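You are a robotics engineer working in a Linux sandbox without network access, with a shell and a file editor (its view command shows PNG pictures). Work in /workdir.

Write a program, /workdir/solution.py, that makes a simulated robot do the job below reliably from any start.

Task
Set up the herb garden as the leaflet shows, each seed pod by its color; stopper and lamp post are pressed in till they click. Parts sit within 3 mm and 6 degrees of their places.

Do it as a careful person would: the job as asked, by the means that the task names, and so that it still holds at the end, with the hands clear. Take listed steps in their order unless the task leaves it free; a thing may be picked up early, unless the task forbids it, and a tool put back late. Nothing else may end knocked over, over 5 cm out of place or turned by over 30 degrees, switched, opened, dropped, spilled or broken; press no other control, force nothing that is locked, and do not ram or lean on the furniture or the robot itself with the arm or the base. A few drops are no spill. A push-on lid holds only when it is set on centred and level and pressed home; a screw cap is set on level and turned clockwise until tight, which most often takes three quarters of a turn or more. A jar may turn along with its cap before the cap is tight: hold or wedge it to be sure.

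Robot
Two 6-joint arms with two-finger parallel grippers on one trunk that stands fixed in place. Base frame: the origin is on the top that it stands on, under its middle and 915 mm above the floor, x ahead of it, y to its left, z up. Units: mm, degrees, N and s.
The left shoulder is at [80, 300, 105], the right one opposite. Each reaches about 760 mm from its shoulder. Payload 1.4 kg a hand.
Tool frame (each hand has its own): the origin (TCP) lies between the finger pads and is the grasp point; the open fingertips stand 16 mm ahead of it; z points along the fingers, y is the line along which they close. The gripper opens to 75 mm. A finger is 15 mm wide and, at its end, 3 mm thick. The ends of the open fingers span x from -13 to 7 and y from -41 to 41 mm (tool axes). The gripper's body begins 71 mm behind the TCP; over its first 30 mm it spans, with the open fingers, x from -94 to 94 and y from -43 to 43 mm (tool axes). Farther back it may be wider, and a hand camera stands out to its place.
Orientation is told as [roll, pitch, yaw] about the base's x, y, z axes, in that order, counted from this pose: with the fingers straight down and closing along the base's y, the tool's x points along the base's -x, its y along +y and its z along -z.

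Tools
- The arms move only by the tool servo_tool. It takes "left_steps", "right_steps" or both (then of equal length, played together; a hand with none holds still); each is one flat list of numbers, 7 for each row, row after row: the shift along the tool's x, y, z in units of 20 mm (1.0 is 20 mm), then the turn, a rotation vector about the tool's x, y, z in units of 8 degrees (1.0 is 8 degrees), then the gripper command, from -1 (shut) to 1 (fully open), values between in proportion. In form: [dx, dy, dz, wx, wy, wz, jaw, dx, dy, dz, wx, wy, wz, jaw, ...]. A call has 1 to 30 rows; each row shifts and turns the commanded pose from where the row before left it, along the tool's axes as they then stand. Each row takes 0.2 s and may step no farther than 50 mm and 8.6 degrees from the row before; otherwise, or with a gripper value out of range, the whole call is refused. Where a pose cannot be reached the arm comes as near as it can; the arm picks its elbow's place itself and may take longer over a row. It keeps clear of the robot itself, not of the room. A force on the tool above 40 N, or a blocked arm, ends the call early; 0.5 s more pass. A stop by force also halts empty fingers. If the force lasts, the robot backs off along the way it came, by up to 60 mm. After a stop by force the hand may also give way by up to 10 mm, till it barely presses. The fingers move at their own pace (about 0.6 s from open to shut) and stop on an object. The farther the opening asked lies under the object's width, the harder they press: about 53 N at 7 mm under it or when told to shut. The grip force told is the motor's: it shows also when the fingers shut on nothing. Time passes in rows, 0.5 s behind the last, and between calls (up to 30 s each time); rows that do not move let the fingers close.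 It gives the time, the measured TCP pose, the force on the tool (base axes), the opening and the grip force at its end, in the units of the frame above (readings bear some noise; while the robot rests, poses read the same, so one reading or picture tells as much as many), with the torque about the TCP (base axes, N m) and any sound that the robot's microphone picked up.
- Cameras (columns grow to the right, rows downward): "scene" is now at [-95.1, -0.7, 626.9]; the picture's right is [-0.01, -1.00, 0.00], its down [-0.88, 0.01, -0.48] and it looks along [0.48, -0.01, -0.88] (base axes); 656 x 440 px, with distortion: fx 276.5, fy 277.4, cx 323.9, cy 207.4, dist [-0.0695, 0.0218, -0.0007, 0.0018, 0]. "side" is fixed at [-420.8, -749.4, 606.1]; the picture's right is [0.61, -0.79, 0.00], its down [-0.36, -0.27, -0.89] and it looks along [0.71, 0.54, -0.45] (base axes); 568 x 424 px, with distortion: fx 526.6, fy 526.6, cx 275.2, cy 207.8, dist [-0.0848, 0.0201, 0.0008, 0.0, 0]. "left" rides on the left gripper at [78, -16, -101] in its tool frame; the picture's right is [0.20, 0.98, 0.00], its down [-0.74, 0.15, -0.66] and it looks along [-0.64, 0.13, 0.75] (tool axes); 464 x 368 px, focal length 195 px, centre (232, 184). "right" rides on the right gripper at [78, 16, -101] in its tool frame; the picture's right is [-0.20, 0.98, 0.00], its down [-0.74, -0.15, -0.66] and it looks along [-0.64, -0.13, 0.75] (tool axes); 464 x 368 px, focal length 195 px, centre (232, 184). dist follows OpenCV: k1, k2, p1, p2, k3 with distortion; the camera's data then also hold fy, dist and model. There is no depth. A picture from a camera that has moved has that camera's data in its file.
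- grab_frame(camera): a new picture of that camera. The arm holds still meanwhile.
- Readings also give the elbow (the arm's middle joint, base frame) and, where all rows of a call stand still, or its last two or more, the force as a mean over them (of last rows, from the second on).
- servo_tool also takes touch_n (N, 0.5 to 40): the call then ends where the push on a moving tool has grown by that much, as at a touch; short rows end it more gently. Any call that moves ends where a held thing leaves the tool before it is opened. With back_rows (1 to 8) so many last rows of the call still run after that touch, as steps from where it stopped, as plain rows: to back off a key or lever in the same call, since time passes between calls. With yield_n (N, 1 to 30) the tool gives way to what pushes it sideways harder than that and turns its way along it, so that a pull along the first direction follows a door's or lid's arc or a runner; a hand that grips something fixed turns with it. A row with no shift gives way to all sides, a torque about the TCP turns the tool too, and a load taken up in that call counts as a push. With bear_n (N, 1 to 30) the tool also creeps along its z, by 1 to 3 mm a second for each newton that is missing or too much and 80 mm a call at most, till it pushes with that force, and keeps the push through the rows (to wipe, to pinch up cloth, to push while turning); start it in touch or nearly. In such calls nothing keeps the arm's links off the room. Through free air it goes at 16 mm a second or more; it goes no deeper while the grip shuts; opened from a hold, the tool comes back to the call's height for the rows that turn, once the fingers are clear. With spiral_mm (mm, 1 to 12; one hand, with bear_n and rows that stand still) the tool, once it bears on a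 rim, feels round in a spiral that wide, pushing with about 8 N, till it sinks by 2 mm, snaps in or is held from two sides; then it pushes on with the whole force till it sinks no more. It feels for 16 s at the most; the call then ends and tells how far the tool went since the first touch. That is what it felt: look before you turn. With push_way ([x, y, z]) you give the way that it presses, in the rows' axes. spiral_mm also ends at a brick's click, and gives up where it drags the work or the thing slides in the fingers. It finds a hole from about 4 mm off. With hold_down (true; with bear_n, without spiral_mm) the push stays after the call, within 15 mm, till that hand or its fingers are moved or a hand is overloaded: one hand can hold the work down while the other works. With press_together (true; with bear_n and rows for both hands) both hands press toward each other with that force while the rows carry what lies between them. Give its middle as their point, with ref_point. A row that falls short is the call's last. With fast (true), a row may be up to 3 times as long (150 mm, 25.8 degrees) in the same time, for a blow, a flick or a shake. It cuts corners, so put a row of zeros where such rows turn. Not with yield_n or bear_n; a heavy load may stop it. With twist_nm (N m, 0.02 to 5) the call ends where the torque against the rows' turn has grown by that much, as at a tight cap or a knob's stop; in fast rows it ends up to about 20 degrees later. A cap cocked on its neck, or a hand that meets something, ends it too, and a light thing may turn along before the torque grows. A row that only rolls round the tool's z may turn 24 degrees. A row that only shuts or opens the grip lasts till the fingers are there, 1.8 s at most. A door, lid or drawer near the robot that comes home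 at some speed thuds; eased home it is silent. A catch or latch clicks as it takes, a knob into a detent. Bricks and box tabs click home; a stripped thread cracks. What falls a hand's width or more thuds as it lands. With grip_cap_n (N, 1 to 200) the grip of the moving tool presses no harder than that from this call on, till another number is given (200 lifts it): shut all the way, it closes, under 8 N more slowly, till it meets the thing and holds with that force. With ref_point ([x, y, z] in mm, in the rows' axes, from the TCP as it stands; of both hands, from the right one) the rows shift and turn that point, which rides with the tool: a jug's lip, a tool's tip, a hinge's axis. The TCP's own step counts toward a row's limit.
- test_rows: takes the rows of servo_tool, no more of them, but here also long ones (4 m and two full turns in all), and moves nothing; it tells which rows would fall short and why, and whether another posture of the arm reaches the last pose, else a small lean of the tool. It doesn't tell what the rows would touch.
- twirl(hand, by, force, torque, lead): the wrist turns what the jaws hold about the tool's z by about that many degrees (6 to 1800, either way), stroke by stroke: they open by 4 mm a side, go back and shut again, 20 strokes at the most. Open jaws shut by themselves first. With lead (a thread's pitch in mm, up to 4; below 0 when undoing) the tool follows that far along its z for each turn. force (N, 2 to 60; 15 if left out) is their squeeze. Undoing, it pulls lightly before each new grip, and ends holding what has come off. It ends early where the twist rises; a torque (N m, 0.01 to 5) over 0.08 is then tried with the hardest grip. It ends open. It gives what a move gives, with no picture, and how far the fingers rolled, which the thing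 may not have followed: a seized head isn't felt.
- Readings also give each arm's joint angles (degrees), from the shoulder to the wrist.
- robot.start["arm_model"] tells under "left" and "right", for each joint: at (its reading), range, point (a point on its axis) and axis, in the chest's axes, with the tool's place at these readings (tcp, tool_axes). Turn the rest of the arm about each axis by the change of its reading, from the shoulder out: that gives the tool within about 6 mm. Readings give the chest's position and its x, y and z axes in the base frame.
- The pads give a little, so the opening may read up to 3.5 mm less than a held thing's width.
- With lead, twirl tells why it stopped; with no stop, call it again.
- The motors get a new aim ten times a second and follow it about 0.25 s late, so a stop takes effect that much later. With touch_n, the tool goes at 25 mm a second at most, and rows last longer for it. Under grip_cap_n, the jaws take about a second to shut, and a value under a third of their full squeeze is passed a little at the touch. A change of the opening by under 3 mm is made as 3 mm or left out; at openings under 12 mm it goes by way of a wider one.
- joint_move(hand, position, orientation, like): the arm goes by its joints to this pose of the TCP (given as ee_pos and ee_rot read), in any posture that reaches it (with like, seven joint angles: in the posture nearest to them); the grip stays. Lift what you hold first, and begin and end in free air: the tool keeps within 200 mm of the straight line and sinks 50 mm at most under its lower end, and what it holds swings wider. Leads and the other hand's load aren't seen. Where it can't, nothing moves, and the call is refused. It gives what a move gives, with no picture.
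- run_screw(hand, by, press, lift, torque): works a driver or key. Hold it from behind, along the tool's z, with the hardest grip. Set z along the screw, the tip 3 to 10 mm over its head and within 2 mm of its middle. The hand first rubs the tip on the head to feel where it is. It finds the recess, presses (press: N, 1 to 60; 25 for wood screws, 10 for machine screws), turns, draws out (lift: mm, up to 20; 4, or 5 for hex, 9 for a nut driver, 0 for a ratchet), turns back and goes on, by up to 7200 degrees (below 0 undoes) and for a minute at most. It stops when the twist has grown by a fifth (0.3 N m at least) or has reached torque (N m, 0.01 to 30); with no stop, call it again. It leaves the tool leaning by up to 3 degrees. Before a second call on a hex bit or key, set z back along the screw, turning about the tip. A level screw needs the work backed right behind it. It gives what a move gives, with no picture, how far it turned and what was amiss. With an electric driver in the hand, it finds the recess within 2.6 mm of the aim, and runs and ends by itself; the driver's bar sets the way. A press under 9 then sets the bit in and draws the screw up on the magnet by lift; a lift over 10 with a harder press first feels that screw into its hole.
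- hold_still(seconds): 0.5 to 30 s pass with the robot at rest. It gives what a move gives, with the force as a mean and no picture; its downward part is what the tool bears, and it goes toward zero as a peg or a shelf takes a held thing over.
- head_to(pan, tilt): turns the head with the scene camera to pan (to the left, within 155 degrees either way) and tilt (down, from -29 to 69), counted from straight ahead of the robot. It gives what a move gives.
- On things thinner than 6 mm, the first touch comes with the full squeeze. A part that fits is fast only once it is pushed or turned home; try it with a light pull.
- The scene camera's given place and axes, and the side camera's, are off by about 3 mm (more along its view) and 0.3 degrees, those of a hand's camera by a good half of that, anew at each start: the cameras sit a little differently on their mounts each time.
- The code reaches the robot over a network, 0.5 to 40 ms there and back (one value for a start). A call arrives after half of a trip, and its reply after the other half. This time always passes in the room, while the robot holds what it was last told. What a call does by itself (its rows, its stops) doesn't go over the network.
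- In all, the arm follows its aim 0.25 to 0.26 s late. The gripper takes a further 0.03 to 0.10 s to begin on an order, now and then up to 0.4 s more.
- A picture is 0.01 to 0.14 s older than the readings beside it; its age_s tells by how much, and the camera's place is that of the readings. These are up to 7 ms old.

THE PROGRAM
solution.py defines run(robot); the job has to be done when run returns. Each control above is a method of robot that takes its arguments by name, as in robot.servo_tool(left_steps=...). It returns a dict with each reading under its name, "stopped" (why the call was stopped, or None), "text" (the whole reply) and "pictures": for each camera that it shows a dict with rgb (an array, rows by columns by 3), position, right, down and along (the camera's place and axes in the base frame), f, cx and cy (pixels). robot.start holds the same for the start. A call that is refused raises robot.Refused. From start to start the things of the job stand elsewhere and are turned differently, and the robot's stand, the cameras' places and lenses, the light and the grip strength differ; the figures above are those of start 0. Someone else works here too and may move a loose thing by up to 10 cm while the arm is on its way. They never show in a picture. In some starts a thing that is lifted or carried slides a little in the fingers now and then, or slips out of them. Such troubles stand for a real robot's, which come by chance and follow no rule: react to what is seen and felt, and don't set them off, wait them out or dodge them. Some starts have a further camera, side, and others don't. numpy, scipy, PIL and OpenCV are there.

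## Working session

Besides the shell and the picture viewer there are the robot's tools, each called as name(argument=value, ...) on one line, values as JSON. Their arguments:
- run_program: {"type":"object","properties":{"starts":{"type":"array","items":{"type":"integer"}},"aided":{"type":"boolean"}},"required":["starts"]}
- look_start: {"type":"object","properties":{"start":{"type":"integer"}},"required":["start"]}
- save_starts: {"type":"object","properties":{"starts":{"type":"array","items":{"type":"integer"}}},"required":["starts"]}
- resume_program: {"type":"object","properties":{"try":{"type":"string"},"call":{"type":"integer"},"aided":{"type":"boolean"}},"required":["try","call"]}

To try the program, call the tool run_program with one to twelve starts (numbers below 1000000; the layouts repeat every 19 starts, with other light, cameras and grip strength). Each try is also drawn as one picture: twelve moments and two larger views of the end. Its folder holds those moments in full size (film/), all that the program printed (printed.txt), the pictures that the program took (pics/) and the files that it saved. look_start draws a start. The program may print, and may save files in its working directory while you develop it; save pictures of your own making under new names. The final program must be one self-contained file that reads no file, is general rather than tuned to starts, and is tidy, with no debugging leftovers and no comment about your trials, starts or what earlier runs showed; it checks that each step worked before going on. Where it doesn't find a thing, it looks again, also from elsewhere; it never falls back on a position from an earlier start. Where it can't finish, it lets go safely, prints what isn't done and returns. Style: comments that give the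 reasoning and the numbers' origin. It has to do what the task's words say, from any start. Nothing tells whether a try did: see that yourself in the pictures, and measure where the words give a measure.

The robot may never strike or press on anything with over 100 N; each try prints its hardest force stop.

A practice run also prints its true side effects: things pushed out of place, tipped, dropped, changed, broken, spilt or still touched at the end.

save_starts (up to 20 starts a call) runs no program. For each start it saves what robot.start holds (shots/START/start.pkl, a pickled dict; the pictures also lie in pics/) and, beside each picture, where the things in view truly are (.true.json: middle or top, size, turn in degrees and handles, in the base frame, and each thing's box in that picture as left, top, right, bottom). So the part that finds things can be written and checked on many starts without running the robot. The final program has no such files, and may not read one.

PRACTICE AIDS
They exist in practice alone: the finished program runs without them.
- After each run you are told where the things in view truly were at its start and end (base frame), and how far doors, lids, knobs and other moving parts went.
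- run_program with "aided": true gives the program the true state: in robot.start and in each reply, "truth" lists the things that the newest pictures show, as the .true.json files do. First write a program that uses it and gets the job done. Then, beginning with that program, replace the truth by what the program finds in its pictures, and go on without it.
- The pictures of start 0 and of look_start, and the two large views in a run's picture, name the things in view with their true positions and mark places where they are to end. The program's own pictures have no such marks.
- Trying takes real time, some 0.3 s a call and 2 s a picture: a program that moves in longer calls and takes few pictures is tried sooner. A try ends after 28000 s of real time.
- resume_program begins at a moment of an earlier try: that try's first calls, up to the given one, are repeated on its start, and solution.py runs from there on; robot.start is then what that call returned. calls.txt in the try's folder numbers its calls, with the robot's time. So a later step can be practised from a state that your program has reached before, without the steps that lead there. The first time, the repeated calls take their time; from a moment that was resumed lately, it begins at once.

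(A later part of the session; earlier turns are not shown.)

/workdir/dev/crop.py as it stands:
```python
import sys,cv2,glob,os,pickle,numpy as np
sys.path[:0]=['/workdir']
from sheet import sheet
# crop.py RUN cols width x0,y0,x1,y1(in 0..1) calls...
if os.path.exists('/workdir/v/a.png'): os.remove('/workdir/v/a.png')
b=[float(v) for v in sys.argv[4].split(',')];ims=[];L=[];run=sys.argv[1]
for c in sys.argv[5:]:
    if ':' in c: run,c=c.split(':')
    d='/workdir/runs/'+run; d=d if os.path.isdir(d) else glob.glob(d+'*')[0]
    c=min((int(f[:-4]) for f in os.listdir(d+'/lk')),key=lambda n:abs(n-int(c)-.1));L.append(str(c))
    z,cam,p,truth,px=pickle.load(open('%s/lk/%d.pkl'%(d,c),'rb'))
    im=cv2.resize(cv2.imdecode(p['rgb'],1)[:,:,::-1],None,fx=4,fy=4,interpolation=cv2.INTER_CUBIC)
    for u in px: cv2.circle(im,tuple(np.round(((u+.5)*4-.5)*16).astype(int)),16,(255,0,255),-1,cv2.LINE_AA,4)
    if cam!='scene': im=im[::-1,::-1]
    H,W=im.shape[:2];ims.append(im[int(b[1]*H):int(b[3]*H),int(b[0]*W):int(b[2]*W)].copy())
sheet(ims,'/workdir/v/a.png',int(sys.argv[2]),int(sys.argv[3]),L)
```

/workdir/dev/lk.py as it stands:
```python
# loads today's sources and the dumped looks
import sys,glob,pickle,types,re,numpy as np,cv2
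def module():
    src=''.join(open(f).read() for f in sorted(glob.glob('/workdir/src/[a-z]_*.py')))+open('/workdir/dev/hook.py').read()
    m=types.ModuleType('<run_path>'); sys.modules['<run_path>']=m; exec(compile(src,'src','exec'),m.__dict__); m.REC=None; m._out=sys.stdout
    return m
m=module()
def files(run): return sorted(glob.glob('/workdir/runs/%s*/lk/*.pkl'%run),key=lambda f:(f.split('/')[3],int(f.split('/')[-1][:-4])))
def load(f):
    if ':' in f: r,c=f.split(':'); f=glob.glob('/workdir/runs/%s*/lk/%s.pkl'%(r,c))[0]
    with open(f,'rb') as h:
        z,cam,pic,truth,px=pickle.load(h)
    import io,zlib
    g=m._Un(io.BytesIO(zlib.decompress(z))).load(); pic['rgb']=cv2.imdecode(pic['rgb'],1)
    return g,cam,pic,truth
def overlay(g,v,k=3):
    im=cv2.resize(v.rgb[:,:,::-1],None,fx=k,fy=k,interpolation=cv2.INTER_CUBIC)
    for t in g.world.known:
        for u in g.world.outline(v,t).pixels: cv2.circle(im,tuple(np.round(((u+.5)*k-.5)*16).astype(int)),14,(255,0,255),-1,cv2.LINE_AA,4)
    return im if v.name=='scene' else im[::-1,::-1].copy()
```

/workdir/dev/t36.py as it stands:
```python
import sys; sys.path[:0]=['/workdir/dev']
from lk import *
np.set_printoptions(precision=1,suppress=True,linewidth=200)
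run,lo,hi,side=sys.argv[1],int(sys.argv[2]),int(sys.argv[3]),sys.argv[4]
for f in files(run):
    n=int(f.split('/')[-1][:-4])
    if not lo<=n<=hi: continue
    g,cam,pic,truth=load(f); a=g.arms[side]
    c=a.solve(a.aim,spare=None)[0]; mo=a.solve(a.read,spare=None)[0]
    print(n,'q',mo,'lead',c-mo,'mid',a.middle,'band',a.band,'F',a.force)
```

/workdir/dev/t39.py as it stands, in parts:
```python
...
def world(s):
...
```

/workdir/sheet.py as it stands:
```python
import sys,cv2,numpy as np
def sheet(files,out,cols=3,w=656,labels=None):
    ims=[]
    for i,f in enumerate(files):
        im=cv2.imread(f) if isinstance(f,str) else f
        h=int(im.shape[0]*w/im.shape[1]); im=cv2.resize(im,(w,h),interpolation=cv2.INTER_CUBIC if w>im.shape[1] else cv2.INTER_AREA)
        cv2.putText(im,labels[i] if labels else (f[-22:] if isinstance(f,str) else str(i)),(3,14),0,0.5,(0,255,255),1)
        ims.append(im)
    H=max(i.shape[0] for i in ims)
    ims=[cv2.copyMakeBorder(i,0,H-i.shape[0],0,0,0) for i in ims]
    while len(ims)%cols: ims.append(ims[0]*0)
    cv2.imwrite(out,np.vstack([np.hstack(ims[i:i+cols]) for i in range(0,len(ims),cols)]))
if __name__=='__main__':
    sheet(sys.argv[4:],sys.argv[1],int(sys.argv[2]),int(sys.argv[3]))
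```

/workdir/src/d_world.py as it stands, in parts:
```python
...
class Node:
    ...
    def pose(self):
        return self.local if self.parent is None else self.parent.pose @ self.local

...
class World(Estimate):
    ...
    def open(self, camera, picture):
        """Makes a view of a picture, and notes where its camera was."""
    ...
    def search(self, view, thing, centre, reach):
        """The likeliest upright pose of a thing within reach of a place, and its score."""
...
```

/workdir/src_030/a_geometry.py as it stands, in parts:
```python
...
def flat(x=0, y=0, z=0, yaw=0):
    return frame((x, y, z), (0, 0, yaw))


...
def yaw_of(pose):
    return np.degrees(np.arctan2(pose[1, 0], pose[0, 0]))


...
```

```bash
cd /workdir; sed -n 503,549p runs/034_start3/out.txt | cut -c1-150;  python dev/crop.py 034_start3 3 500 0.1,0.1,0.9,0.9 374 388 390 396 399 411 && echo ok
```

```text
== dome yellow pod
   plan cost 0.0 lean 18 back 0 turn -45 spin 90
   travel right [ 310.9 -549.2  100. ] room 18 at 150 [ 0.6 -4.2  2.4  0.2 -0.6  0.5]
   look 377 right  | all 0.63
   glide [-1.3 -0.8 -0.7 -0.3 -0.1  0.2] [-0.7 -0.5  2.3]
   look 379 right  | all 0.63
   glide [-0.4 -1.  -1.  -0.2 -0.1  0.3] [-0.2 -0.1  2.3]
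   width 28.6
   look 383 right  | all 0.70
   in hand [-0.7  1.   0.7  0.  -0.2 -0.1]
   glide [-2.1  1.4 -4.2 -0.  -0.5 -0.2] [-0.6 -0.8 -3.3]
   look 385 right dome 0.64 | all 0.67
   travel right [289.9 -41.2 136.9] room 18 at 150 [ 0.   3.9  2.5 -0.2  0.4  0.5]
   look 388 right dome 0.52 | all 0.57
   hover [ 3.3  2.3 29.8  0.8  0.1 -0. ] [4.  3.4 2.5] TRUE [289.0, -34.0] z107 t0 y98
   glide [0.6 1.7 1.2 0.3 0.1 0.4] [3.3 4.1 2.5]
   look 390 right dome 0.43 | all 0.55
   seen [ 1.   1.4 17.5 -0.1  0.2  0. ] [3.3 4.1 2.5] TRUE [290.0, -35.0] z95 t1 y98
   glide [ 0.1  1.3  0.6  0.3  0.2 -0.1] [0.7 2.3 1.9]
   glide [-0.5 -0.9  0.5  0.1 -0.2 -0.2] [2.5 4.1 2.1]
   glide [ 1.3  0.9  1.  -0.1  0.3 -0.1] [1.8 0.5 1.4]
   glide [-0.9 -0.1 -0.4  0.  -0.1  0. ] [-1.7 -1.  -2.2]
   glide [-4.3 -0.1 -2.2  0.1 -0.9 -0. ] [1.9 2.1 4.7]
   sunk [ 2.6 -2.9  4.5 -0.7 -0.6 -0. ] [1.9 2.1 4.7] 
   look 396 right dome 0.62 | all 0.52
   BLOCKED [ 4.1 -4.2  6.1 -3.1 -2.2 -0.1] [1.9 2.1 4.7] TRUE [295.0, -33.0] z81 t6 y100
   glide [-0.1 -0.   1.4  0.  -0.   0. ] [-2.1 -1.7 -3. ]
   travel right [290.3 -42.1 136.6] room 18 at 0 [ 0.6 -0.9  1.7 -0.   0.4  0.1]
   look 399 right dome 0.50 | all 0.56
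   hover [-1.2 -0.9 29.7 -0.  -0.6 -0. ] [-3.9 -3.6 -3.2] TRUE [292.0, -38.0] z106 t2 y100
   glide [-0.5 -0.1  0.2 -0.2 -0.1  0.3] [ 0.9 -0.8  2.5]
   look 401 right dome 0.41 | all 0.56
   seen [-0.4 -0.1 19.   0.  -0.2  0. ] [ 0.9 -0.8  2.5] TRUE [292.0, -37.0] z95 t2 y100
   glide [ 0.4  0.9 -0.  -0.1 -0.   0.1] [ 0.5 -0.8  2.8]
   glide [ 0.8 -0.   0.2  0.   0.1  0.1] [ 0.4 -0.1  2.3]
   glide [-0.5 -0.   0.1  0.  -0.2 -0. ] [ 0.  -0.3  2.4]
   sunk [ 0.4 -0.5  1.  -0.2 -0.1 -0. ] [ 0.  -0.3  2.4] 
   look 405 right dome 0.65 | all 0.58
   IN [ 0.6 -0.6  1.  -0.1 -0.2 -0. ] [ 0.  -0.3  2.4] TRUE [292.0, -36.0] z77 t2 y100
   glide [-1.2 -0.1 -2.2  0.1  0.   0.2] [3.  2.8 5.6]
   down [ 0.3 -0.5  0.5  0.   0.1 -0. ] [3.  2.8 5.6] 
   look 407 right dome 0.73 | all 0.57
   seated [ 0.2 -0.3 -0.2  0.1 -0.   0. ] [3.  2.8 5.6] TRUE [292.0, -36.0] z76 t2 y100
   glide [ 1.5  0.1  1.4  0.  -0.   0. ] [-3.2 -4.  -3.4]
   look 411 right  | all 0.58
   released [ 0.4 -1.  -0.1  0.1 -0.4  0. ] [-3.2 -4.  -3.4] TRUE [292.0, -36.0] z76 t0 y100 sc0.34
## call 411 t 2430
ok
```

View /workdir/v/a.png

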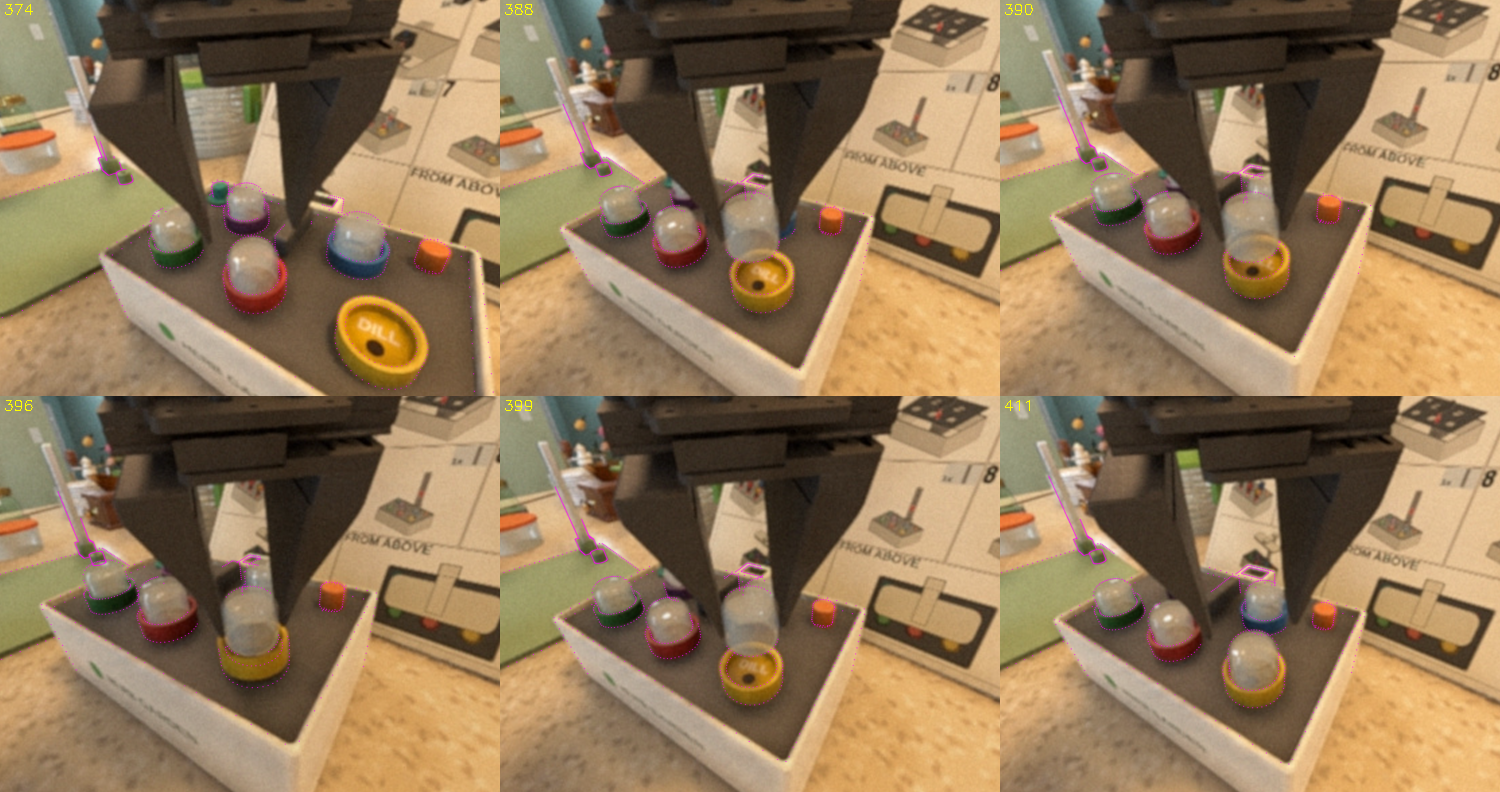

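```bash
cd /workdir; cat > dev/t42.py <<'E'
import sys,glob,re,numpy as np
np.set_printoptions(precision=1,suppress=True,linewidth=200)
vec=lambda l:np.array(re.search(r'\[(.*?)\]',l).group(1).split(),float)
for run in sys.argv[1:]:
  R={}
  for d in sorted(glob.glob('/workdir/runs/%s*'%run)):
    L=open(d+'/out.txt').read().split('\n'); part=None
    for i,l in enumerate(L):
        w=l.split()
        if not w: continue
        if w[0]=='==': part=w[2] if w[2]=='pod' else w[1]
        if w[0]=='seen': n=0
        if w[0]=='glide': n=locals().get('n',0)+1
        if w[0]=='sunk' and part in('pod','dome','stopper','dipstick'):
            s=vec(l); res=next(x for x in L[i:] if x.split()[0] in('IN','BLOCKED')); t=re.search(r' t(\d+) ',res)
            R.setdefault(part,[]).append((np.hypot(*s[:2]),s[2],res.split()[0]=='IN',int(t.group(1)) if t else -1,n-1,int(d.split('start')[1])))
  for p,r in R.items():
    r=np.array(r,float); print(run,p,len(r),'lat',np.percentile(r[:,0],[25,50,75,90,97]),'blocked',int((r[:,2]==0).sum()),'steps',np.bincount(r[:,4].astype(int)))
    if p=='dome':
        for x in r[np.argsort(-r[:,0])][:22]: print('    lat %.1f z %.1f in %d tilt %d steps %d start %d'%tuple(x))
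E
python dev/t42.py 034; python dev/t42.py 030 | grep -v '^  '
```

```text
034 dipstick 15 lat [0.3 0.6 1.1 1.9 2.7] blocked 3 steps [0 5 5 2 3]
034 stopper 13 lat [0.4 0.8 1.  1.2 1.4] blocked 1 steps [0 6 4 1 2]
034 pod 61 lat [0.3 0.7 1.1 1.4 1.8] blocked 1 steps [ 0 25 19  9  8]
034 dome 64 lat [0.4 0.7 1.  1.8 3.1] blocked 5 steps [ 0 27 14  9 14]
    lat 4.0 z 2.7 in 1 tilt 56 steps 1 start 45
    lat 3.9 z 4.5 in 0 tilt 6 steps 4 start 3
    lat 3.0 z 1.2 in 1 tilt 0 steps 4 start 53
    lat 2.4 z 6.3 in 0 tilt 0 steps 1 start 45
    lat 2.0 z 2.3 in 1 tilt 4 steps 4 start 14
    lat 1.9 z 1.6 in 1 tilt 6 steps 4 start 44
    lat 1.9 z 1.0 in 1 tilt 4 steps 1 start 20
    lat 1.6 z 0.0 in 1 tilt 1 steps 1 start 47
    lat 1.6 z 3.6 in 1 tilt 0 steps 2 start 40
    lat 1.5 z -0.3 in 1 tilt 0 steps 2 start 43
    lat 1.3 z 3.5 in 1 tilt 0 steps 1 start 4
    lat 1.3 z 1.4 in 1 tilt 2 steps 1 start 3
    lat 1.2 z 3.5 in 1 tilt 1 steps 3 start 53
    lat 1.2 z 0.8 in 1 tilt 4 steps 1 start 8
    lat 1.1 z 0.9 in 1 tilt 1 steps 1 start 3
    lat 1.1 z -0.3 in 1 tilt 1 steps 2 start 53
    lat 1.0 z 2.3 in 1 tilt 0 steps 4 start 43
    lat 1.0 z 2.5 in 1 tilt 1 steps 1 start 20
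    lat 0.9 z 2.0 in 1 tilt 0 steps 2 start 4
    lat 0.9 z 1.8 in 1 tilt 0 steps 4 start 8
    lat 0.9 z 0.7 in 1 tilt 0 steps 2 start 45
    lat 0.9 z 4.6 in 0 tilt 1 steps 3 start 53
030 dipstick 18 lat [0.8 1.2 1.6 3.7 4.8] blocked 8 steps [18]
030 stopper 25 lat [0.5 0.7 1.2 1.7 2.6] blocked 7 steps [25]
030 pod 61 lat [0.6 1.  1.6 3.1 4.5] blocked 11 steps [61]
030 dome 87 lat [0.6 0.9 2.  3.5 5.1] blocked 35 steps [87]
```

```bash
cd /workdir; python dev/t36.py 034_start45 330 383 right | cut -c1-170; python dev/t36.py 034_start3 374 407 right | cut -c1-170
```

```text
330 q [44.  21.9 82.2 58.4 86.3 -3.7] lead [-0.4 -1.3  1.  -1.4 -0.   0.7] mid [ 0.2  0.1 -0.3 -0.4  0.   0.2] band [0.5 1.  0.6 0.4 0.6 0.7] F [4.8 4.8 1.6]
334 q [44.  22.5 73.5 66.6 86.2 -3.8] lead [ 0.2  1.2 -0.7 -0.1  0.1  0.2] mid [ 0.2  0.  -0.3 -0.4  0.   0.2] band [0.5 1.  0.5 0.4 0.6 0.7] F [-4.8 -4.8 -2.9]
336 q [-27.   -8.2 116.7  53.6  91.6   6.6] lead [ 0.1  0.5  1.1 -1.   0.4  1. ] mid [ 0.2 -0.  -0.1 -0.5  0.   0.2] band [0.5 0.9 0.7 0.4 0.6 0.7] F [0.3 0.8 1.8]
338 q [-28.   -7.7 124.8  45.3  90.1   5. ] lead [ 0.1  0.5  1.3 -1.3 -0.2  0.3] mid [ 0.2 -0.1  0.  -0.6  0.1  0.4] band [0.4 0.9 0.9 0.6 0.5 0.5] F [0.2 1.5 2. ]
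343 q [-28.1  -6.1 130.4  37.9  90.3   5.2] lead [ 0.5  0.   0.2 -0.6  0.2  0.7] mid [ 0.4  0.   0.1 -0.5  0.1  0.6] band [0.6 1.  0.9 0.6 0.6 0.8] F [-0.   0.6 -0.5]
345 q [-27.9  -8.5 122.8  47.6  90.4   5.4] lead [ 0.5 -0.9 -0.5  0.   0.1  0.6] mid [ 0.4 -0.   0.2 -0.5  0.1  0.6] band [0.6 1.  0.8 0.6 0.6 0.8] F [ 0.4  1.  -3. ]
348 q [60.1 33.4 58.  71.4 86.  -3.3] lead [ 0.4 -1.   0.1 -0.9 -0.3 -0.4] mid [ 0.3  0.1  0.  -0.5  0.2  0.6] band [0.5 0.9 0.6 0.5 0.6 0.9] F [5.1 7.2 2.8]
350 q [60.2 33.4 61.6 67.4 86.5 -3.2] lead [ 0.1  1.4 -0.2 -0.6  0.7  0.4] mid [ 0.3  0.1 -0.1 -0.4  0.2  0.6] band [0.5 1.  0.4 0.4 0.6 0.9] F [0.8 0.9 2.1]
354 q [60.2 32.4 66.8 62.7 86.5 -3.3] lead [ 0.1 -0.8 -0.4 -0.6  0.1 -0.5] mid [ 0.3  0.1 -0.1 -0.5  0.2  0.5] band [0.5 1.  0.4 0.5 0.6 1. ] F [4.  6.4 1.7]
355 q [60.2 32.3 67.  62.7 86.5 -3.3] lead [ 0.1 -0.7 -0.5 -0.6  0.2 -0.6] mid [ 0.3  0.1 -0.1 -0.5  0.2  0.5] band [0.5 1.  0.4 0.5 0.6 1. ] F [4.  6.4 1.7]
359 q [60.2 33.6 57.4 71.1 86.6 -3.3] lead [ 0.1  1.5 -1.2  0.2  0.1  0.4] mid [ 0.3  0.1 -0.3 -0.4  0.2  0.5] band [0.5 1.1 0.6 0.6 0.6 1. ] F [-3.4 -6.5 -3.3]
362 q [-38.7  -1.8 111.1  52.7  88.1  -5.1] lead [ 0.   0.3  1.5 -1.2  0.   0. ] mid [ 0.3 -0.  -0.1 -0.5  0.2  0.5] band [0.4 0.9 0.8 0.6 0.6 1. ] F [1.1 0.8 2. ]
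364 q [-38.9  -0.8 118.4  44.5  87.   -4.2] lead [-0.   0.5  1.5 -1.4 -0.4  0.9] mid [ 0.3 -0.1  0.  -0.6  0.1  0.3] band [0.4 0.8 1.  0.7 0.6 0.9] F [0.7 0.7 2.5]
371 q [-38.9   0.8 122.9  37.8  87.1  -5.1] lead [ 0.4 -0.1  0.3 -0.6  0.1  0.6] mid [ 0.3 -0.1  0.3 -0.6  0.1  0.4] band [0.4 0.8 1.  0.8 0.6 0.8] F [ 0.2  0.6 -0.2]
373 q [-38.7  -1.  115.1  47.7  87.2  -4.9] lead [ 0.3 -1.4  0.  -0.3  0.   0.4] mid [ 0.3 -0.2  0.5 -0.7  0.1  0.4] band [0.4 1.  0.8 0.6 0.6 0.8] F [ 0.2 -0.2 -3.2]
376 q [54.6 19.2 77.9 64.2 89.7  6.1] lead [ 0.5 -0.9  0.4 -0.9  0.6  0.6] mid [ 0.3 -0.1  0.3 -0.6  0.1  0.3] band [0.4 0.9 0.6 0.5 0.6 0.6] F [4.4 4.5 2.2]
378 q [55.  19.3 80.8 61.6 90.1  5.8] lead [ 0.4  0.9  0.7 -1.3  0.4 -0.3] mid [ 0.2 -0.1  0.2 -0.7  0.1  0.3] band [0.4 0.9 0.5 0.6 0.5 0.7] F [ 0.7 -0.2  1.5]
381 q [54.6 19.2 84.7 56.6 89.4  5.9] lead [-0.2 -0.   0.7 -0.5 -0.3  0.3] mid [ 0.2 -0.1  0.2 -0.6 -0.   0.3] band [0.4 0.9 0.4 0.5 0.6 0.7] F [1.  3.1 1.6]
383 q [54.6 17.9 87.3 54.8 89.6  5.9] lead [-0.3 -1.   0.6 -1.2  0.8  0.2] mid [ 0.2 -0.1  0.2 -0.6 -0.   0.3] band [0.4 0.9 0.4 0.5 0.6 0.7] F [3.1 5.6 2.1]
374 q [58.4 15.9 82.8 57.6 88.8  7.4] lead [ 0.   1.4 -1.8  1.1 -0.1  0.1] mid [ 0.1  0.2 -0.7  0.1 -0.3  0.1] band [0.6 1.2 1.1 1.  0.6 0.7] F [-3.5 -5.2 -3.5]
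377 q [-48.9   7.4 100.9  47.5  86.5  -3.2] lead [ 0.2  1.5 -0.1 -0.  -0.5 -0.1] mid [ 0.2  0.2 -0.8  0.3 -0.3  0.2] band [0.4 1.2 1.  0.8 0.6 0.6] F [0.6 0.4 2.3]
379 q [-48.3   9.  106.8  40.6  86.   -3.5] lead [ 0.7  1.3  0.6 -0.8 -0.4 -0.2] mid [ 0.3  0.2 -0.7  0.2 -0.2  0.2] band [0.5 1.1 1.1 0.9 0.5 0.5] F [-0.7 -0.5  2.3]
383 q [-48.6  10.3 111.5  34.5  85.9  -3.6] lead [ 0.4  0.3 -0.6  0.1  0.   0.3] mid [ 0.4  0.2 -0.7  0.2 -0.1  0.2] band [0.6 1.2 1.2 0.9 0.5 0.5] F [-0.5  0.9 -0.6]
385 q [-48.    7.5 104.5  43.8  86.   -3.3] lead [ 0.6 -0.6 -1.4  0.7 -0.1  0.6] mid [ 0.3  0.3 -0.6  0.1 -0.1  0.2] band [0.5 1.  1.  0.8 0.5 0.5] F [-0.6 -0.8 -3.3]
388 q [50.3  5.2 95.5 56.  85.   0. ] lead [ 0.1 -1.4  0.5 -0.7 -0.8 -0.7] mid [ 0.2  0.1 -0.5  0.1 -0.1  0. ] band [0.3 1.2 1.1 0.8 0.5 0.4] F [4.  3.4 2.5]
390 q [50.1  4.4 99.3 52.4 85.9 -0.1] lead [-0.5 -1.1  0.2 -0.5 -0.1 -1. ] mid [ 0.   0.1 -0.6  0.1 -0.2 -0.1] band [0.5 1.2 1.  0.7 0.4 0.5] F [3.3 4.1 2.5]
396 q [ 49.8   4.4 102.5  48.3  85.5  -0.7] lead [-0.1  0.3  0.8 -0.2 -0.4 -0.2] mid [-0.1  0.1 -0.6  0.2 -0.3 -0.1] band [0.5 1.2 0.9 0.7 0.6 0.5] F [1.9 2.1 4.7]
399 q [49.1  7.3 93.3 58.7 84.8 -1.2] lead [-0.3  1.  -1.4  0.7 -0.7 -0.5] mid [-0.   0.1 -0.6  0.1 -0.3 -0.1] band [0.5 1.1 0.8 0.6 0.5 0.5] F [-3.9 -3.6 -3.2]
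401 q [49.7  7.6 95.5 56.5 85.2 -0.5] lead [ 0.4  1.1  0.3 -0.4  0.4  0.2] mid [ 0.   0.  -0.6  0.2 -0.3 -0.2] band [0.5 1.1 0.9 0.6 0.6 0.5] F [ 0.9 -0.8  2.5]
405 q [49.7  7.8 99.4 52.3 85.3 -0.8] lead [ 0.   1.3  0.1 -0.2 -0.2 -0.1] mid [-0.   0.1 -0.6  0.2 -0.2 -0.2] band [0.5 1.1 0.8 0.6 0.6 0.6] F [ 0.  -0.3  2.4]
407 q [49.9  7.7 99.7 52.1 85.6 -0.2] lead [-0.  -0.   0.8 -1.1  0.2  0. ] mid [-0.   0.1 -0.6  0.2 -0.2 -0.2] band [0.5 1.1 0.8 0.6 0.6 0.6] F [3.  2.8 5.6]
```

```bash
cd /workdir/dev; cat > t43.py <<'E'
from lk import *
np.set_printoptions(precision=1,suppress=True,linewidth=200)
vec=lambda l:np.array(re.search(r'\[(.*?)\]',l).group(1).split(),float)
PN={'green':'basil','red':'chili','yellow':'dill','purple':'thyme','blue':'mint'}
rows=[]
for d in sorted(glob.glob('/workdir/runs/%s*'%sys.argv[1])):
    L=open(d+'/out.txt').read().split('\n'); part=None
    for i,l in enumerate(L):
        w=l.split()
        if not w: continue
        if w[0]=='==': part,col=w[1],w[2]
        if w[0]=='look': n=w[1]
        if w[0]=='seen' and part=='dome':
            g,cam,pic,truth=load(d+'/lk/%s.pkl'%n); pod=[t for t in truth if PN[col] in t['name']]
            dome=[t for t in truth if 'dome' in t['name'] and t['centre'][2]>97]
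            if not pod or not dome: continue
            R=g.world['tank'].pose[:3,:3]; H=m.flat(yaw=m.yaw_of(g.world.hands['right'].pose)+180)[:3,:3]
            true=np.array(dome[0]['centre'])-pod[0]['centre']-[0,0,30]; est=R@vec(l)[:3]
            sunk=vec(next(x for x in L[i:] if x.split()[0]=='sunk')); res=next(x for x in L[i:] if x.split()[0] in('IN','BLOCKED')); t=re.search(r' t(\d+) ',res)
            last=[x for x in L[i:L.index(res,i)] if x.split()[0]=='glide']
            rows.append((*(H.T@(est-true)),*(H.T@R@sunk[:3]),res.split()[0]=='IN',int(t.group(1)) if t else -1,int(d.split('start')[1]),int(n),*vec(last[-2])[:3]*[-1,1,-1]))
r=np.array(rows,float); print('est-true (fwd,left,up): mean',r[:,:3].mean(0),'sd',r[:,:3].std(0))
r[:,:2]*=1
for x in r:
    if not x[6] or x[7]>2 or np.hypot(*x[:2])>1.8: print('visErr',x[:3],'sunk',x[3:6],'in %d tilt %d start %d look %d'%tuple(x[6:10]),'before',x[10:])
for s in np.unique(r[:,8]): print(int(s),r[r[:,8]==s,:3].mean(0),end='; ')
E
python t43.py 034
```

```text
est-true (fwd,left,up): mean [ 1.2  0.2 -0.4] sd [1.7 1.7 0.5]
visErr [ 2.3  0.5 -0.1] sunk [-0.1  0.1  3.1] in 0 tilt 14 start 14 look 350 before [-1.3 -0.  -3.3]
visErr [ 0.1 -1.8 -0.5] sunk [ 0.7 -1.8  2.3] in 1 tilt 4 start 14 look 358 before [-1.  -0.1  0. ]
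visErr [ 4.   4.  -0.8] sunk [-0.  -0.8  3.5] in 1 tilt 1 start 14 look 388 before [-0.7  0.   0.3]
visErr [ 1.6  2.9 -0.3] sunk [-0.7 -0.4  0.8] in 1 tilt 0 start 14 look 416 before [-0.3 -0.5 -0.4]
visErr [-1.4 -1.2 -0.4] sunk [ 0.  -1.   2.5] in 1 tilt 1 start 20 look 378 before [-0.4 -0.1 -0.2]
visErr [ 1.  -1.1 -1.7] sunk [ 0.4 -1.8  1. ] in 1 tilt 4 start 20 look 403 before [0.4 0.2 0.4]
visErr [ 1.  -3.2 -0.6] sunk [-0.1 -0.4  0.3] in 1 tilt 1 start 20 look 428 before [-0.9  0.6 -0.6]
visErr [ 3.7 -2.1 -1. ] sunk [ 0.1 -0.5  2. ] in 1 tilt 1 start 21 look 448 before [-0.5 -0.5  0.2]
visErr [ 2.  -1.1 -0.4] sunk [-0.8 -1.1  1.4] in 1 tilt 2 start 3 look 313 before [-0.9  0.4 -3.4]
visErr [ 0.6 -2.8 -0.2] sunk [ 0.1 -0.2 -0.3] in 1 tilt 0 start 3 look 336 before [1.2 0.1 1.5]
visErr [ 4.7 -3.8 -0.7] sunk [ 0.7 -0.8  0.9] in 1 tilt 1 start 3 look 365 before [0.6 0.2 1.1]
visErr [ 2.1 -1.9 -0.5] sunk [-0.2 -3.9  4.5] in 0 tilt 6 start 3 look 390 before [ 0.9 -0.1  0.4]
visErr [-0.6 -1.7 -0.4] sunk [-0.  -0.3  1. ] in 1 tilt 3 start 4 look 286 before [-0.5  0.7 -0.2]
visErr [-1.4  2.7  0.3] sunk [ 0.9 -1.   3.5] in 1 tilt 0 start 4 look 336 before [-0.4 -0.7 -0.9]
visErr [ 0.8 -3.  -0.4] sunk [ 0.2 -0.5 -0.9] in 1 tilt 0 start 4 look 391 before [ 0.7 -0.2 -0.2]
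visErr [1.2 2.1 0.6] sunk [ 0.2 -0.2  2. ] in 1 tilt 0 start 40 look 350 before [-1.   0.  -0.9]
visErr [-2.   0.6  0. ] sunk [-0.1 -0.3 -0. ] in 1 tilt 0 start 40 look 377 before [ 0.2 -0.  -1.5]
visErr [ 4.2  0.3 -0.6] sunk [-0.5 -1.5  3.6] in 1 tilt 0 start 40 look 401 before [0.1 0.  1.1]
visErr [ 1.3 -0.2 -1.2] sunk [ 0.1 -0.2  4. ] in 0 tilt 0 start 43 look 305 before [0.6 0.1 1.4]
visErr [ 2.   0.2 -0.3] sunk [-0.7  1.3 -0.3] in 1 tilt 0 start 43 look 338 before [-0.1 -0.1 -0.9]
visErr [1.3 1.8 0.2] sunk [ 0.  -1.   2.3] in 1 tilt 0 start 43 look 363 before [ 0.8  0.  -0.3]
visErr [ 1.4 -1.3 -0.6] sunk [ 0.2 -0.6  1.6] in 1 tilt 1 start 43 look 391 before [-1.   0.2 -1.4]
visErr [-0.8  2.8 -0.7] sunk [-0.2  0.1  0.9] in 1 tilt 2 start 43 look 416 before [-0.7  0.3 -1.2]
visErr [ 2.1  0.4 -0.2] sunk [-1.8  0.8  1.6] in 1 tilt 6 start 44 look 290 before [ 0.1  0.4 -1. ]
visErr [ 5.  -0.2 -0.7] sunk [-0.2 -0.4  0.9] in 1 tilt 0 start 44 look 318 before [0.3 2.7 0.4]
visErr [ 4.9 -1.2 -0.6] sunk [ 0.1 -0.2  1.5] in 1 tilt 0 start 44 look 345 before [ 1.1 -0.   0.6]
visErr [ 3.3 -0.4 -1.1] sunk [-0.1 -0.3  1.8] in 1 tilt 1 start 44 look 374 before [ 0.4 -0.1  0.5]
visErr [ 3.3  1.8 -0.7] sunk [ 0.4 -0.   1.7] in 1 tilt 1 start 44 look 400 before [1.8 0.8 0.2]
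visErr [ 0.1  0.2 -0.2] sunk [-0.8  2.3  6.3] in 0 tilt 0 start 45 look 317 before [-1.   0.1 -1.4]
visErr [2.5 1.2 0.4] sunk [0.5 0.7 0.7] in 1 tilt 0 start 45 look 350 before [-0.6  0.1 -0.9]
visErr [ 3.   1.5 -0.8] sunk [ 2.7 -3.   2.7] in 1 tilt 56 start 45 look 378 before [-1.   0.3 -0.9]
visErr [2.6 0.2 0.1] sunk [-0.2  0.2  0.7] in 1 tilt 0 start 47 look 358 before [-0.4  0.3  0. ]
visErr [ 2.8  2.4 -0.4] sunk [-0.2  0.8  4.6] in 0 tilt 1 start 53 look 320 before [-0.6  0.6 -1.7]
visErr [ 2.8  1.7 -1.3] sunk [ 0.2  1.1 -0.3] in 1 tilt 1 start 53 look 366 before [0.1 0.7 1.1]
visErr [2.4 0.9 0.3] sunk [-0.   0.2  4.3] in 1 tilt 0 start 53 look 400 before [-0.6 -0.   0.3]
visErr [ 1.9  1.6 -0.5] sunk [-0.3 -0.7  2. ] in 1 tilt 1 start 53 look 435 before [-0.2 -0.2 -0.1]
visErr [ 5.9  5.3 -0.5] sunk [-1.4  2.7  1.2] in 1 tilt 0 start 53 look 471 before [-1.4  1.  -0.7]
visErr [-1.5  2.  -0. ] sunk [-0.1 -0.7  1.2] in 1 tilt 0 start 8 look 341 before [ 0.2 -0.4 -0.9]
visErr [ 0.4  0.8 -0.7] sunk [-0.5 -1.1  0.8] in 1 tilt 4 start 8 look 419 before [-0.  -0.1  0.2]
3 [ 1.4 -1.2 -0.2]; 4 [-0.1 -0.4 -0.3]; 8 [-0.3  0.  -0.5]; 14 [ 1.8  1.1 -0.4]; 20 [ 0.1 -0.9 -0.6]; 21 [ 0.5 -0.9 -0.7]; 40 [ 1.1  0.5 -0.1]; 43 [ 1.   0.6 -0.6]; 44 [ 3.7  0.1 -0.7]; 45 [ 1.3  0.8 -0.2]; 47 [ 0.9  0.7 -0.2]; 53 [ 2.6  2.2 -0.4]; 
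```

```bash
cd /workdir/dev; sed -i "s/R=g.world\['tank'\].pose\[:3,:3\];/R=m.flat(yaw=m.yaw_of(g.held('right')[0].pose))[:3,:3];/" t43.py; python t43.py 034
```

```text
est-true (fwd,left,up): mean [ 0.3 -0.2 -0.4] sd [0.9 0.5 0.5]
visErr [ 0.6 -0.3 -0.1] sunk [-0.1 -0.   3.1] in 0 tilt 14 start 14 look 350 before [-1.3 -0.  -3.3]
visErr [ 1.8 -0.3 -0.5] sunk [2.  0.2 2.3] in 1 tilt 4 start 14 look 358 before [-1.  -0.1  0. ]
visErr [ 2.4 -0.1 -0.8] sunk [ 0.8 -0.   3.5] in 1 tilt 1 start 14 look 388 before [-0.7  0.   0.3]
visErr [ 1.  -0.4 -1.7] sunk [ 1.9 -0.1  1. ] in 1 tilt 4 start 20 look 403 before [0.4 0.2 0.4]
visErr [ 1.8 -0.6 -1. ] sunk [0.5 0.1 2. ] in 1 tilt 1 start 21 look 448 before [-0.5 -0.5  0.2]
visErr [ 0.1 -0.5 -0.5] sunk [ 3.9 -0.2  4.5] in 0 tilt 6 start 3 look 390 before [ 0.9 -0.1  0.4]
visErr [-1.2 -0.5 -0.4] sunk [ 0.2 -0.2  1. ] in 1 tilt 3 start 4 look 286 before [-0.5  0.7 -0.2]
visErr [ 0.2  0.2 -1.2] sunk [0.2 0.  4. ] in 0 tilt 0 start 43 look 305 before [0.6 0.1 1.4]
visErr [-0.6  0.1 -0.2] sunk [-1.8 -0.7  1.6] in 1 tilt 6 start 44 look 290 before [ 0.1  0.4 -1. ]
visErr [ 1.9 -0.4 -1.1] sunk [ 0.3 -0.1  1.8] in 1 tilt 1 start 44 look 374 before [ 0.4 -0.1  0.5]
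visErr [ 2.  -0.  -0.7] sunk [-0.   0.4  1.7] in 1 tilt 1 start 44 look 400 before [1.8 0.8 0.2]
visErr [-0.1  0.2 -0.2] sunk [-2.4  0.4  6.3] in 0 tilt 0 start 45 look 317 before [-1.   0.1 -1.4]
visErr [ 0.8 -0.9 -0.8] sunk [3.6 1.8 2.7] in 1 tilt 56 start 45 look 378 before [-1.   0.3 -0.9]
visErr [-0.   0.8 -0.4] sunk [-0.8  0.3  4.6] in 0 tilt 1 start 53 look 320 before [-0.6  0.6 -1.7]
visErr [ 2.   0.3 -0.7] sunk [ 1.1 -0.5  0.8] in 1 tilt 4 start 8 look 419 before [-0.  -0.1  0.2]
3 [ 0.1 -0.2 -0.2]; 4 [ 0.2 -0.3 -0.3]; 8 [ 0.5 -0.  -0.5]; 14 [ 1.2  0.  -0.4]; 20 [ 0.2 -0.1 -0.6]; 21 [ 0.2 -0.4 -0.7]; 40 [ 0.1 -0.2 -0.1]; 43 [ 0.1  0.  -0.6]; 44 [ 0.9 -0.3 -0.7]; 45 [-0.1 -0.1 -0.2]; 47 [ 0.2 -0.2 -0.2]; 53 [ 0.2 -0.2 -0.4]; 
```

```bash
cd /workdir/dev; cat > t44.py <<'E'
from lk import *
run=sys.argv[1]; last={}; tags={}
for l in open('/workdir/runs/%s/out.txt'%run):
    w=l.split()
    if w and w[0]=='==': part=w[1]+w[2][:3]
    if w and w[0]=='look': n=int(w[1]); tags[n]=locals().get('part','')
    elif w and w[0] in('hover','seen','IN','BLOCKED','seated','released'): tags[n]+=':'+w[0]
out={}
for f in files(run):
    if f.split('/')[3]!=run: continue
    z,cam,pic,truth,px=pickle.load(open(f,'rb')); n=int(f.split('/')[-1][:-4])
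    for x in truth:
        if 'pod' in x['name'] and 'deck' not in x['name']:
            k=x['name'][:5]
            if abs(x['yaw']-last.get(k,999))>2.5: out.setdefault(k,[]).append('%s %d'%(tags.get(n),x['yaw'])); last[k]=x['yaw']
for k,v in out.items(): print(k,' | '.join(v))
E
python t44.py 034_start3; python t44.py 034_start44
```

```text
basil  -87 | greenpod:hover -81 | hoodpos -86 | hoodpos -89
chili  -87 | redpod:hover -81 | domeyel:BLOCKED -86 | hoodpos -89
dill   -87 | yellowpod:hover -74 | domeblu:IN -80 | domeyel:BLOCKED -72 | domeyel:hover -69
thyme  -87 | purplepod:hover -81 | domeyel:BLOCKED -69
mint   -87 | bluepod:hover -81 | domeblu:IN -74 | domeyel:BLOCKED -80 | hoodpos -89
basil  -91 | greenpod:hover -83 | domepur:IN -105 | domepur:seated -93
chili  -91 | redpod:hover -83 | domepur:IN -71 | domepur:seated -75
dill   -91 | yellowpod:hover -83 | domepur:IN -108 | domepur:seated -123
thyme  -91 | purplepod:hover -83 | domepur:IN -71 | domepur:seated -66
mint   -91 | bluepod:hover -83 | domepur:IN -105 | domepur:seated -92
```

```bash
cd /workdir/dev; cat > t45.py <<'E'
from lk import *
for d in sorted(glob.glob('/workdir/runs/%s*'%sys.argv[1])):
    run=d.split('/')[-1]; last={}; tags={}; part=''
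    for l in open(d+'/out.txt'):
        w=l.split()
        if w and w[0]=='==': part=w[1][:4]+w[2][:3]
        if w and w[0]=='look': n=int(w[1]); tags[n]=part
        elif w and w[0] in('hover','seen','IN','BLOCKED','seated','released'): tags[n]+=':'+w[0]
    out=[]
    for f in files(run):
        if f.split('/')[3]!=run: continue
        z,cam,pic,truth,px=pickle.load(open(f,'rb')); n=int(f.split('/')[-1][:-4]); ev=[]
        deck=[x for x in truth if 'deck' in x['name']]
        for x in truth:
            if 'pod' in x['name'] and 'deck' not in x['name'] and x['centre'][2]==61 and deck:
                k=x['name'][:5]; y=x['yaw']-deck[0]['yaw']
                if k in last and abs(y-last[k])>2.5: ev.append(int(y-last[k]))
                last[k]=y
        if ev: out.append('%d %s %s'%(n,tags.get(n),str(ev).replace(' ','')))
    print(run,' | '.join(out)[:420])
E
python t45.py 034; python t45.py 030
```

```text
034_start14 330 domeblu:IN [-6] | 353 domegre:BLOCKED [29,-3]
034_start20 406 domered:IN [27] | 616 posttan [-8,-4] | 658 hoodpos [-4]
034_start21 
034_start3 316 domeblu:IN [-6] | 321 domeblu:released [8] | 396 domeyel:BLOCKED [-3,11,-6] | 399 domeyel:hover [12] | 455 hoodpos [-3,4,-8] | 483 hoodpos [-3,-5,-3]
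034_start4 291 domepur:IN [-15,-23,11,-14,10] | 474 hoodpos [-3]
034_start40 
034_start43 419 domeyel:IN [5] | 472 hoodpos [6,-4,-6,5,8] | 500 hoodpos [-4] | 505 hoodpos [4,-13]
034_start44 296 domepur:IN [-23,11,11,-23] | 298 domepur:seated [13,-3,-40,6,14]
034_start45 354 domegre:IN [3] | 381 domered:IN [-3,22,17,6] | 387 domered [6,-10,11,-7]
034_start47 312 domeblu:IN [-11,24,-32,6,14] | 314 domeblu:seated [4] | 468 hoodpos [-3]
034_start53 477 domeyel:IN [-7]
034_start8 321 domepur:IN [-10,-5,-17,24] | 323 domepur:seated [-4,-7] | 422 domeyel:IN [-5,-25] | 482 hoodpos [13,5] | 511 hoodpos [-6,-5]
030_start10 352 domered:IN [4]
030_start11 338 domegre:IN [5] | 361 domered:IN [5] | 455 hoodpos [-3,-4]
030_start14 306 domepur:IN [-3] | 352 domegre:IN [-72,-17,-3,-5,6] | 385 domered:IN [-5,-27,8] | 478 hoodpos [3,-8,-3]
030_start20 497 domepur:IN [-9] | 529 domeblu:hover [3] | 617 domered:IN [6] | 686 hoodpos [3,-4] | 758 hoodpos [-14,-25,4] | 784 hoodpos [6,-11,8] | 797 hoodpos [-5] | 836 hoodpos [6,-12,6,4] | 843 hoodpos [-4,-3]
030_start21 288 domepur:IN [4,-5,-7,7] | 498 hoodpos [-5,4]
030_start24 290 domepur:IN [-12,56,9,-25] | 300 domepur:BLOCKED [17] | 307 domepur:BLOCKED [-6] | 314 domepur:BLOCKED [3] | 321 domepur:BLOCKED [6] | 372 domeblu:IN [6] | 394 domegre:IN [3] | 617 hoodpos [4,-3] | 645 hoodpos [3] | 650 hoodpos [4]
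030_start28 311 domepur:IN [79,18,-25,-3,39] | 312 domepur:seated [16] | 316 domepur:released [-14,71,28] | 401 domeyel:IN [6] | 468 hoodpos [-3,-7,-3]
030_start3 
030_start31 379 domered:IN [5]
030_start32 317 domegre:IN [6] | 340 domered:IN [-15,-9]
030_start4 330 domepur:BLOCKED [10,13,-10,99,-17] | 389 domepur:IN [10,5,38] | 572 hoodpos [-4] | 594 hoodpos [-3,5] | 596 hoodpos [7] | 598 hoodpos [-8,-6]
030_start8 
```

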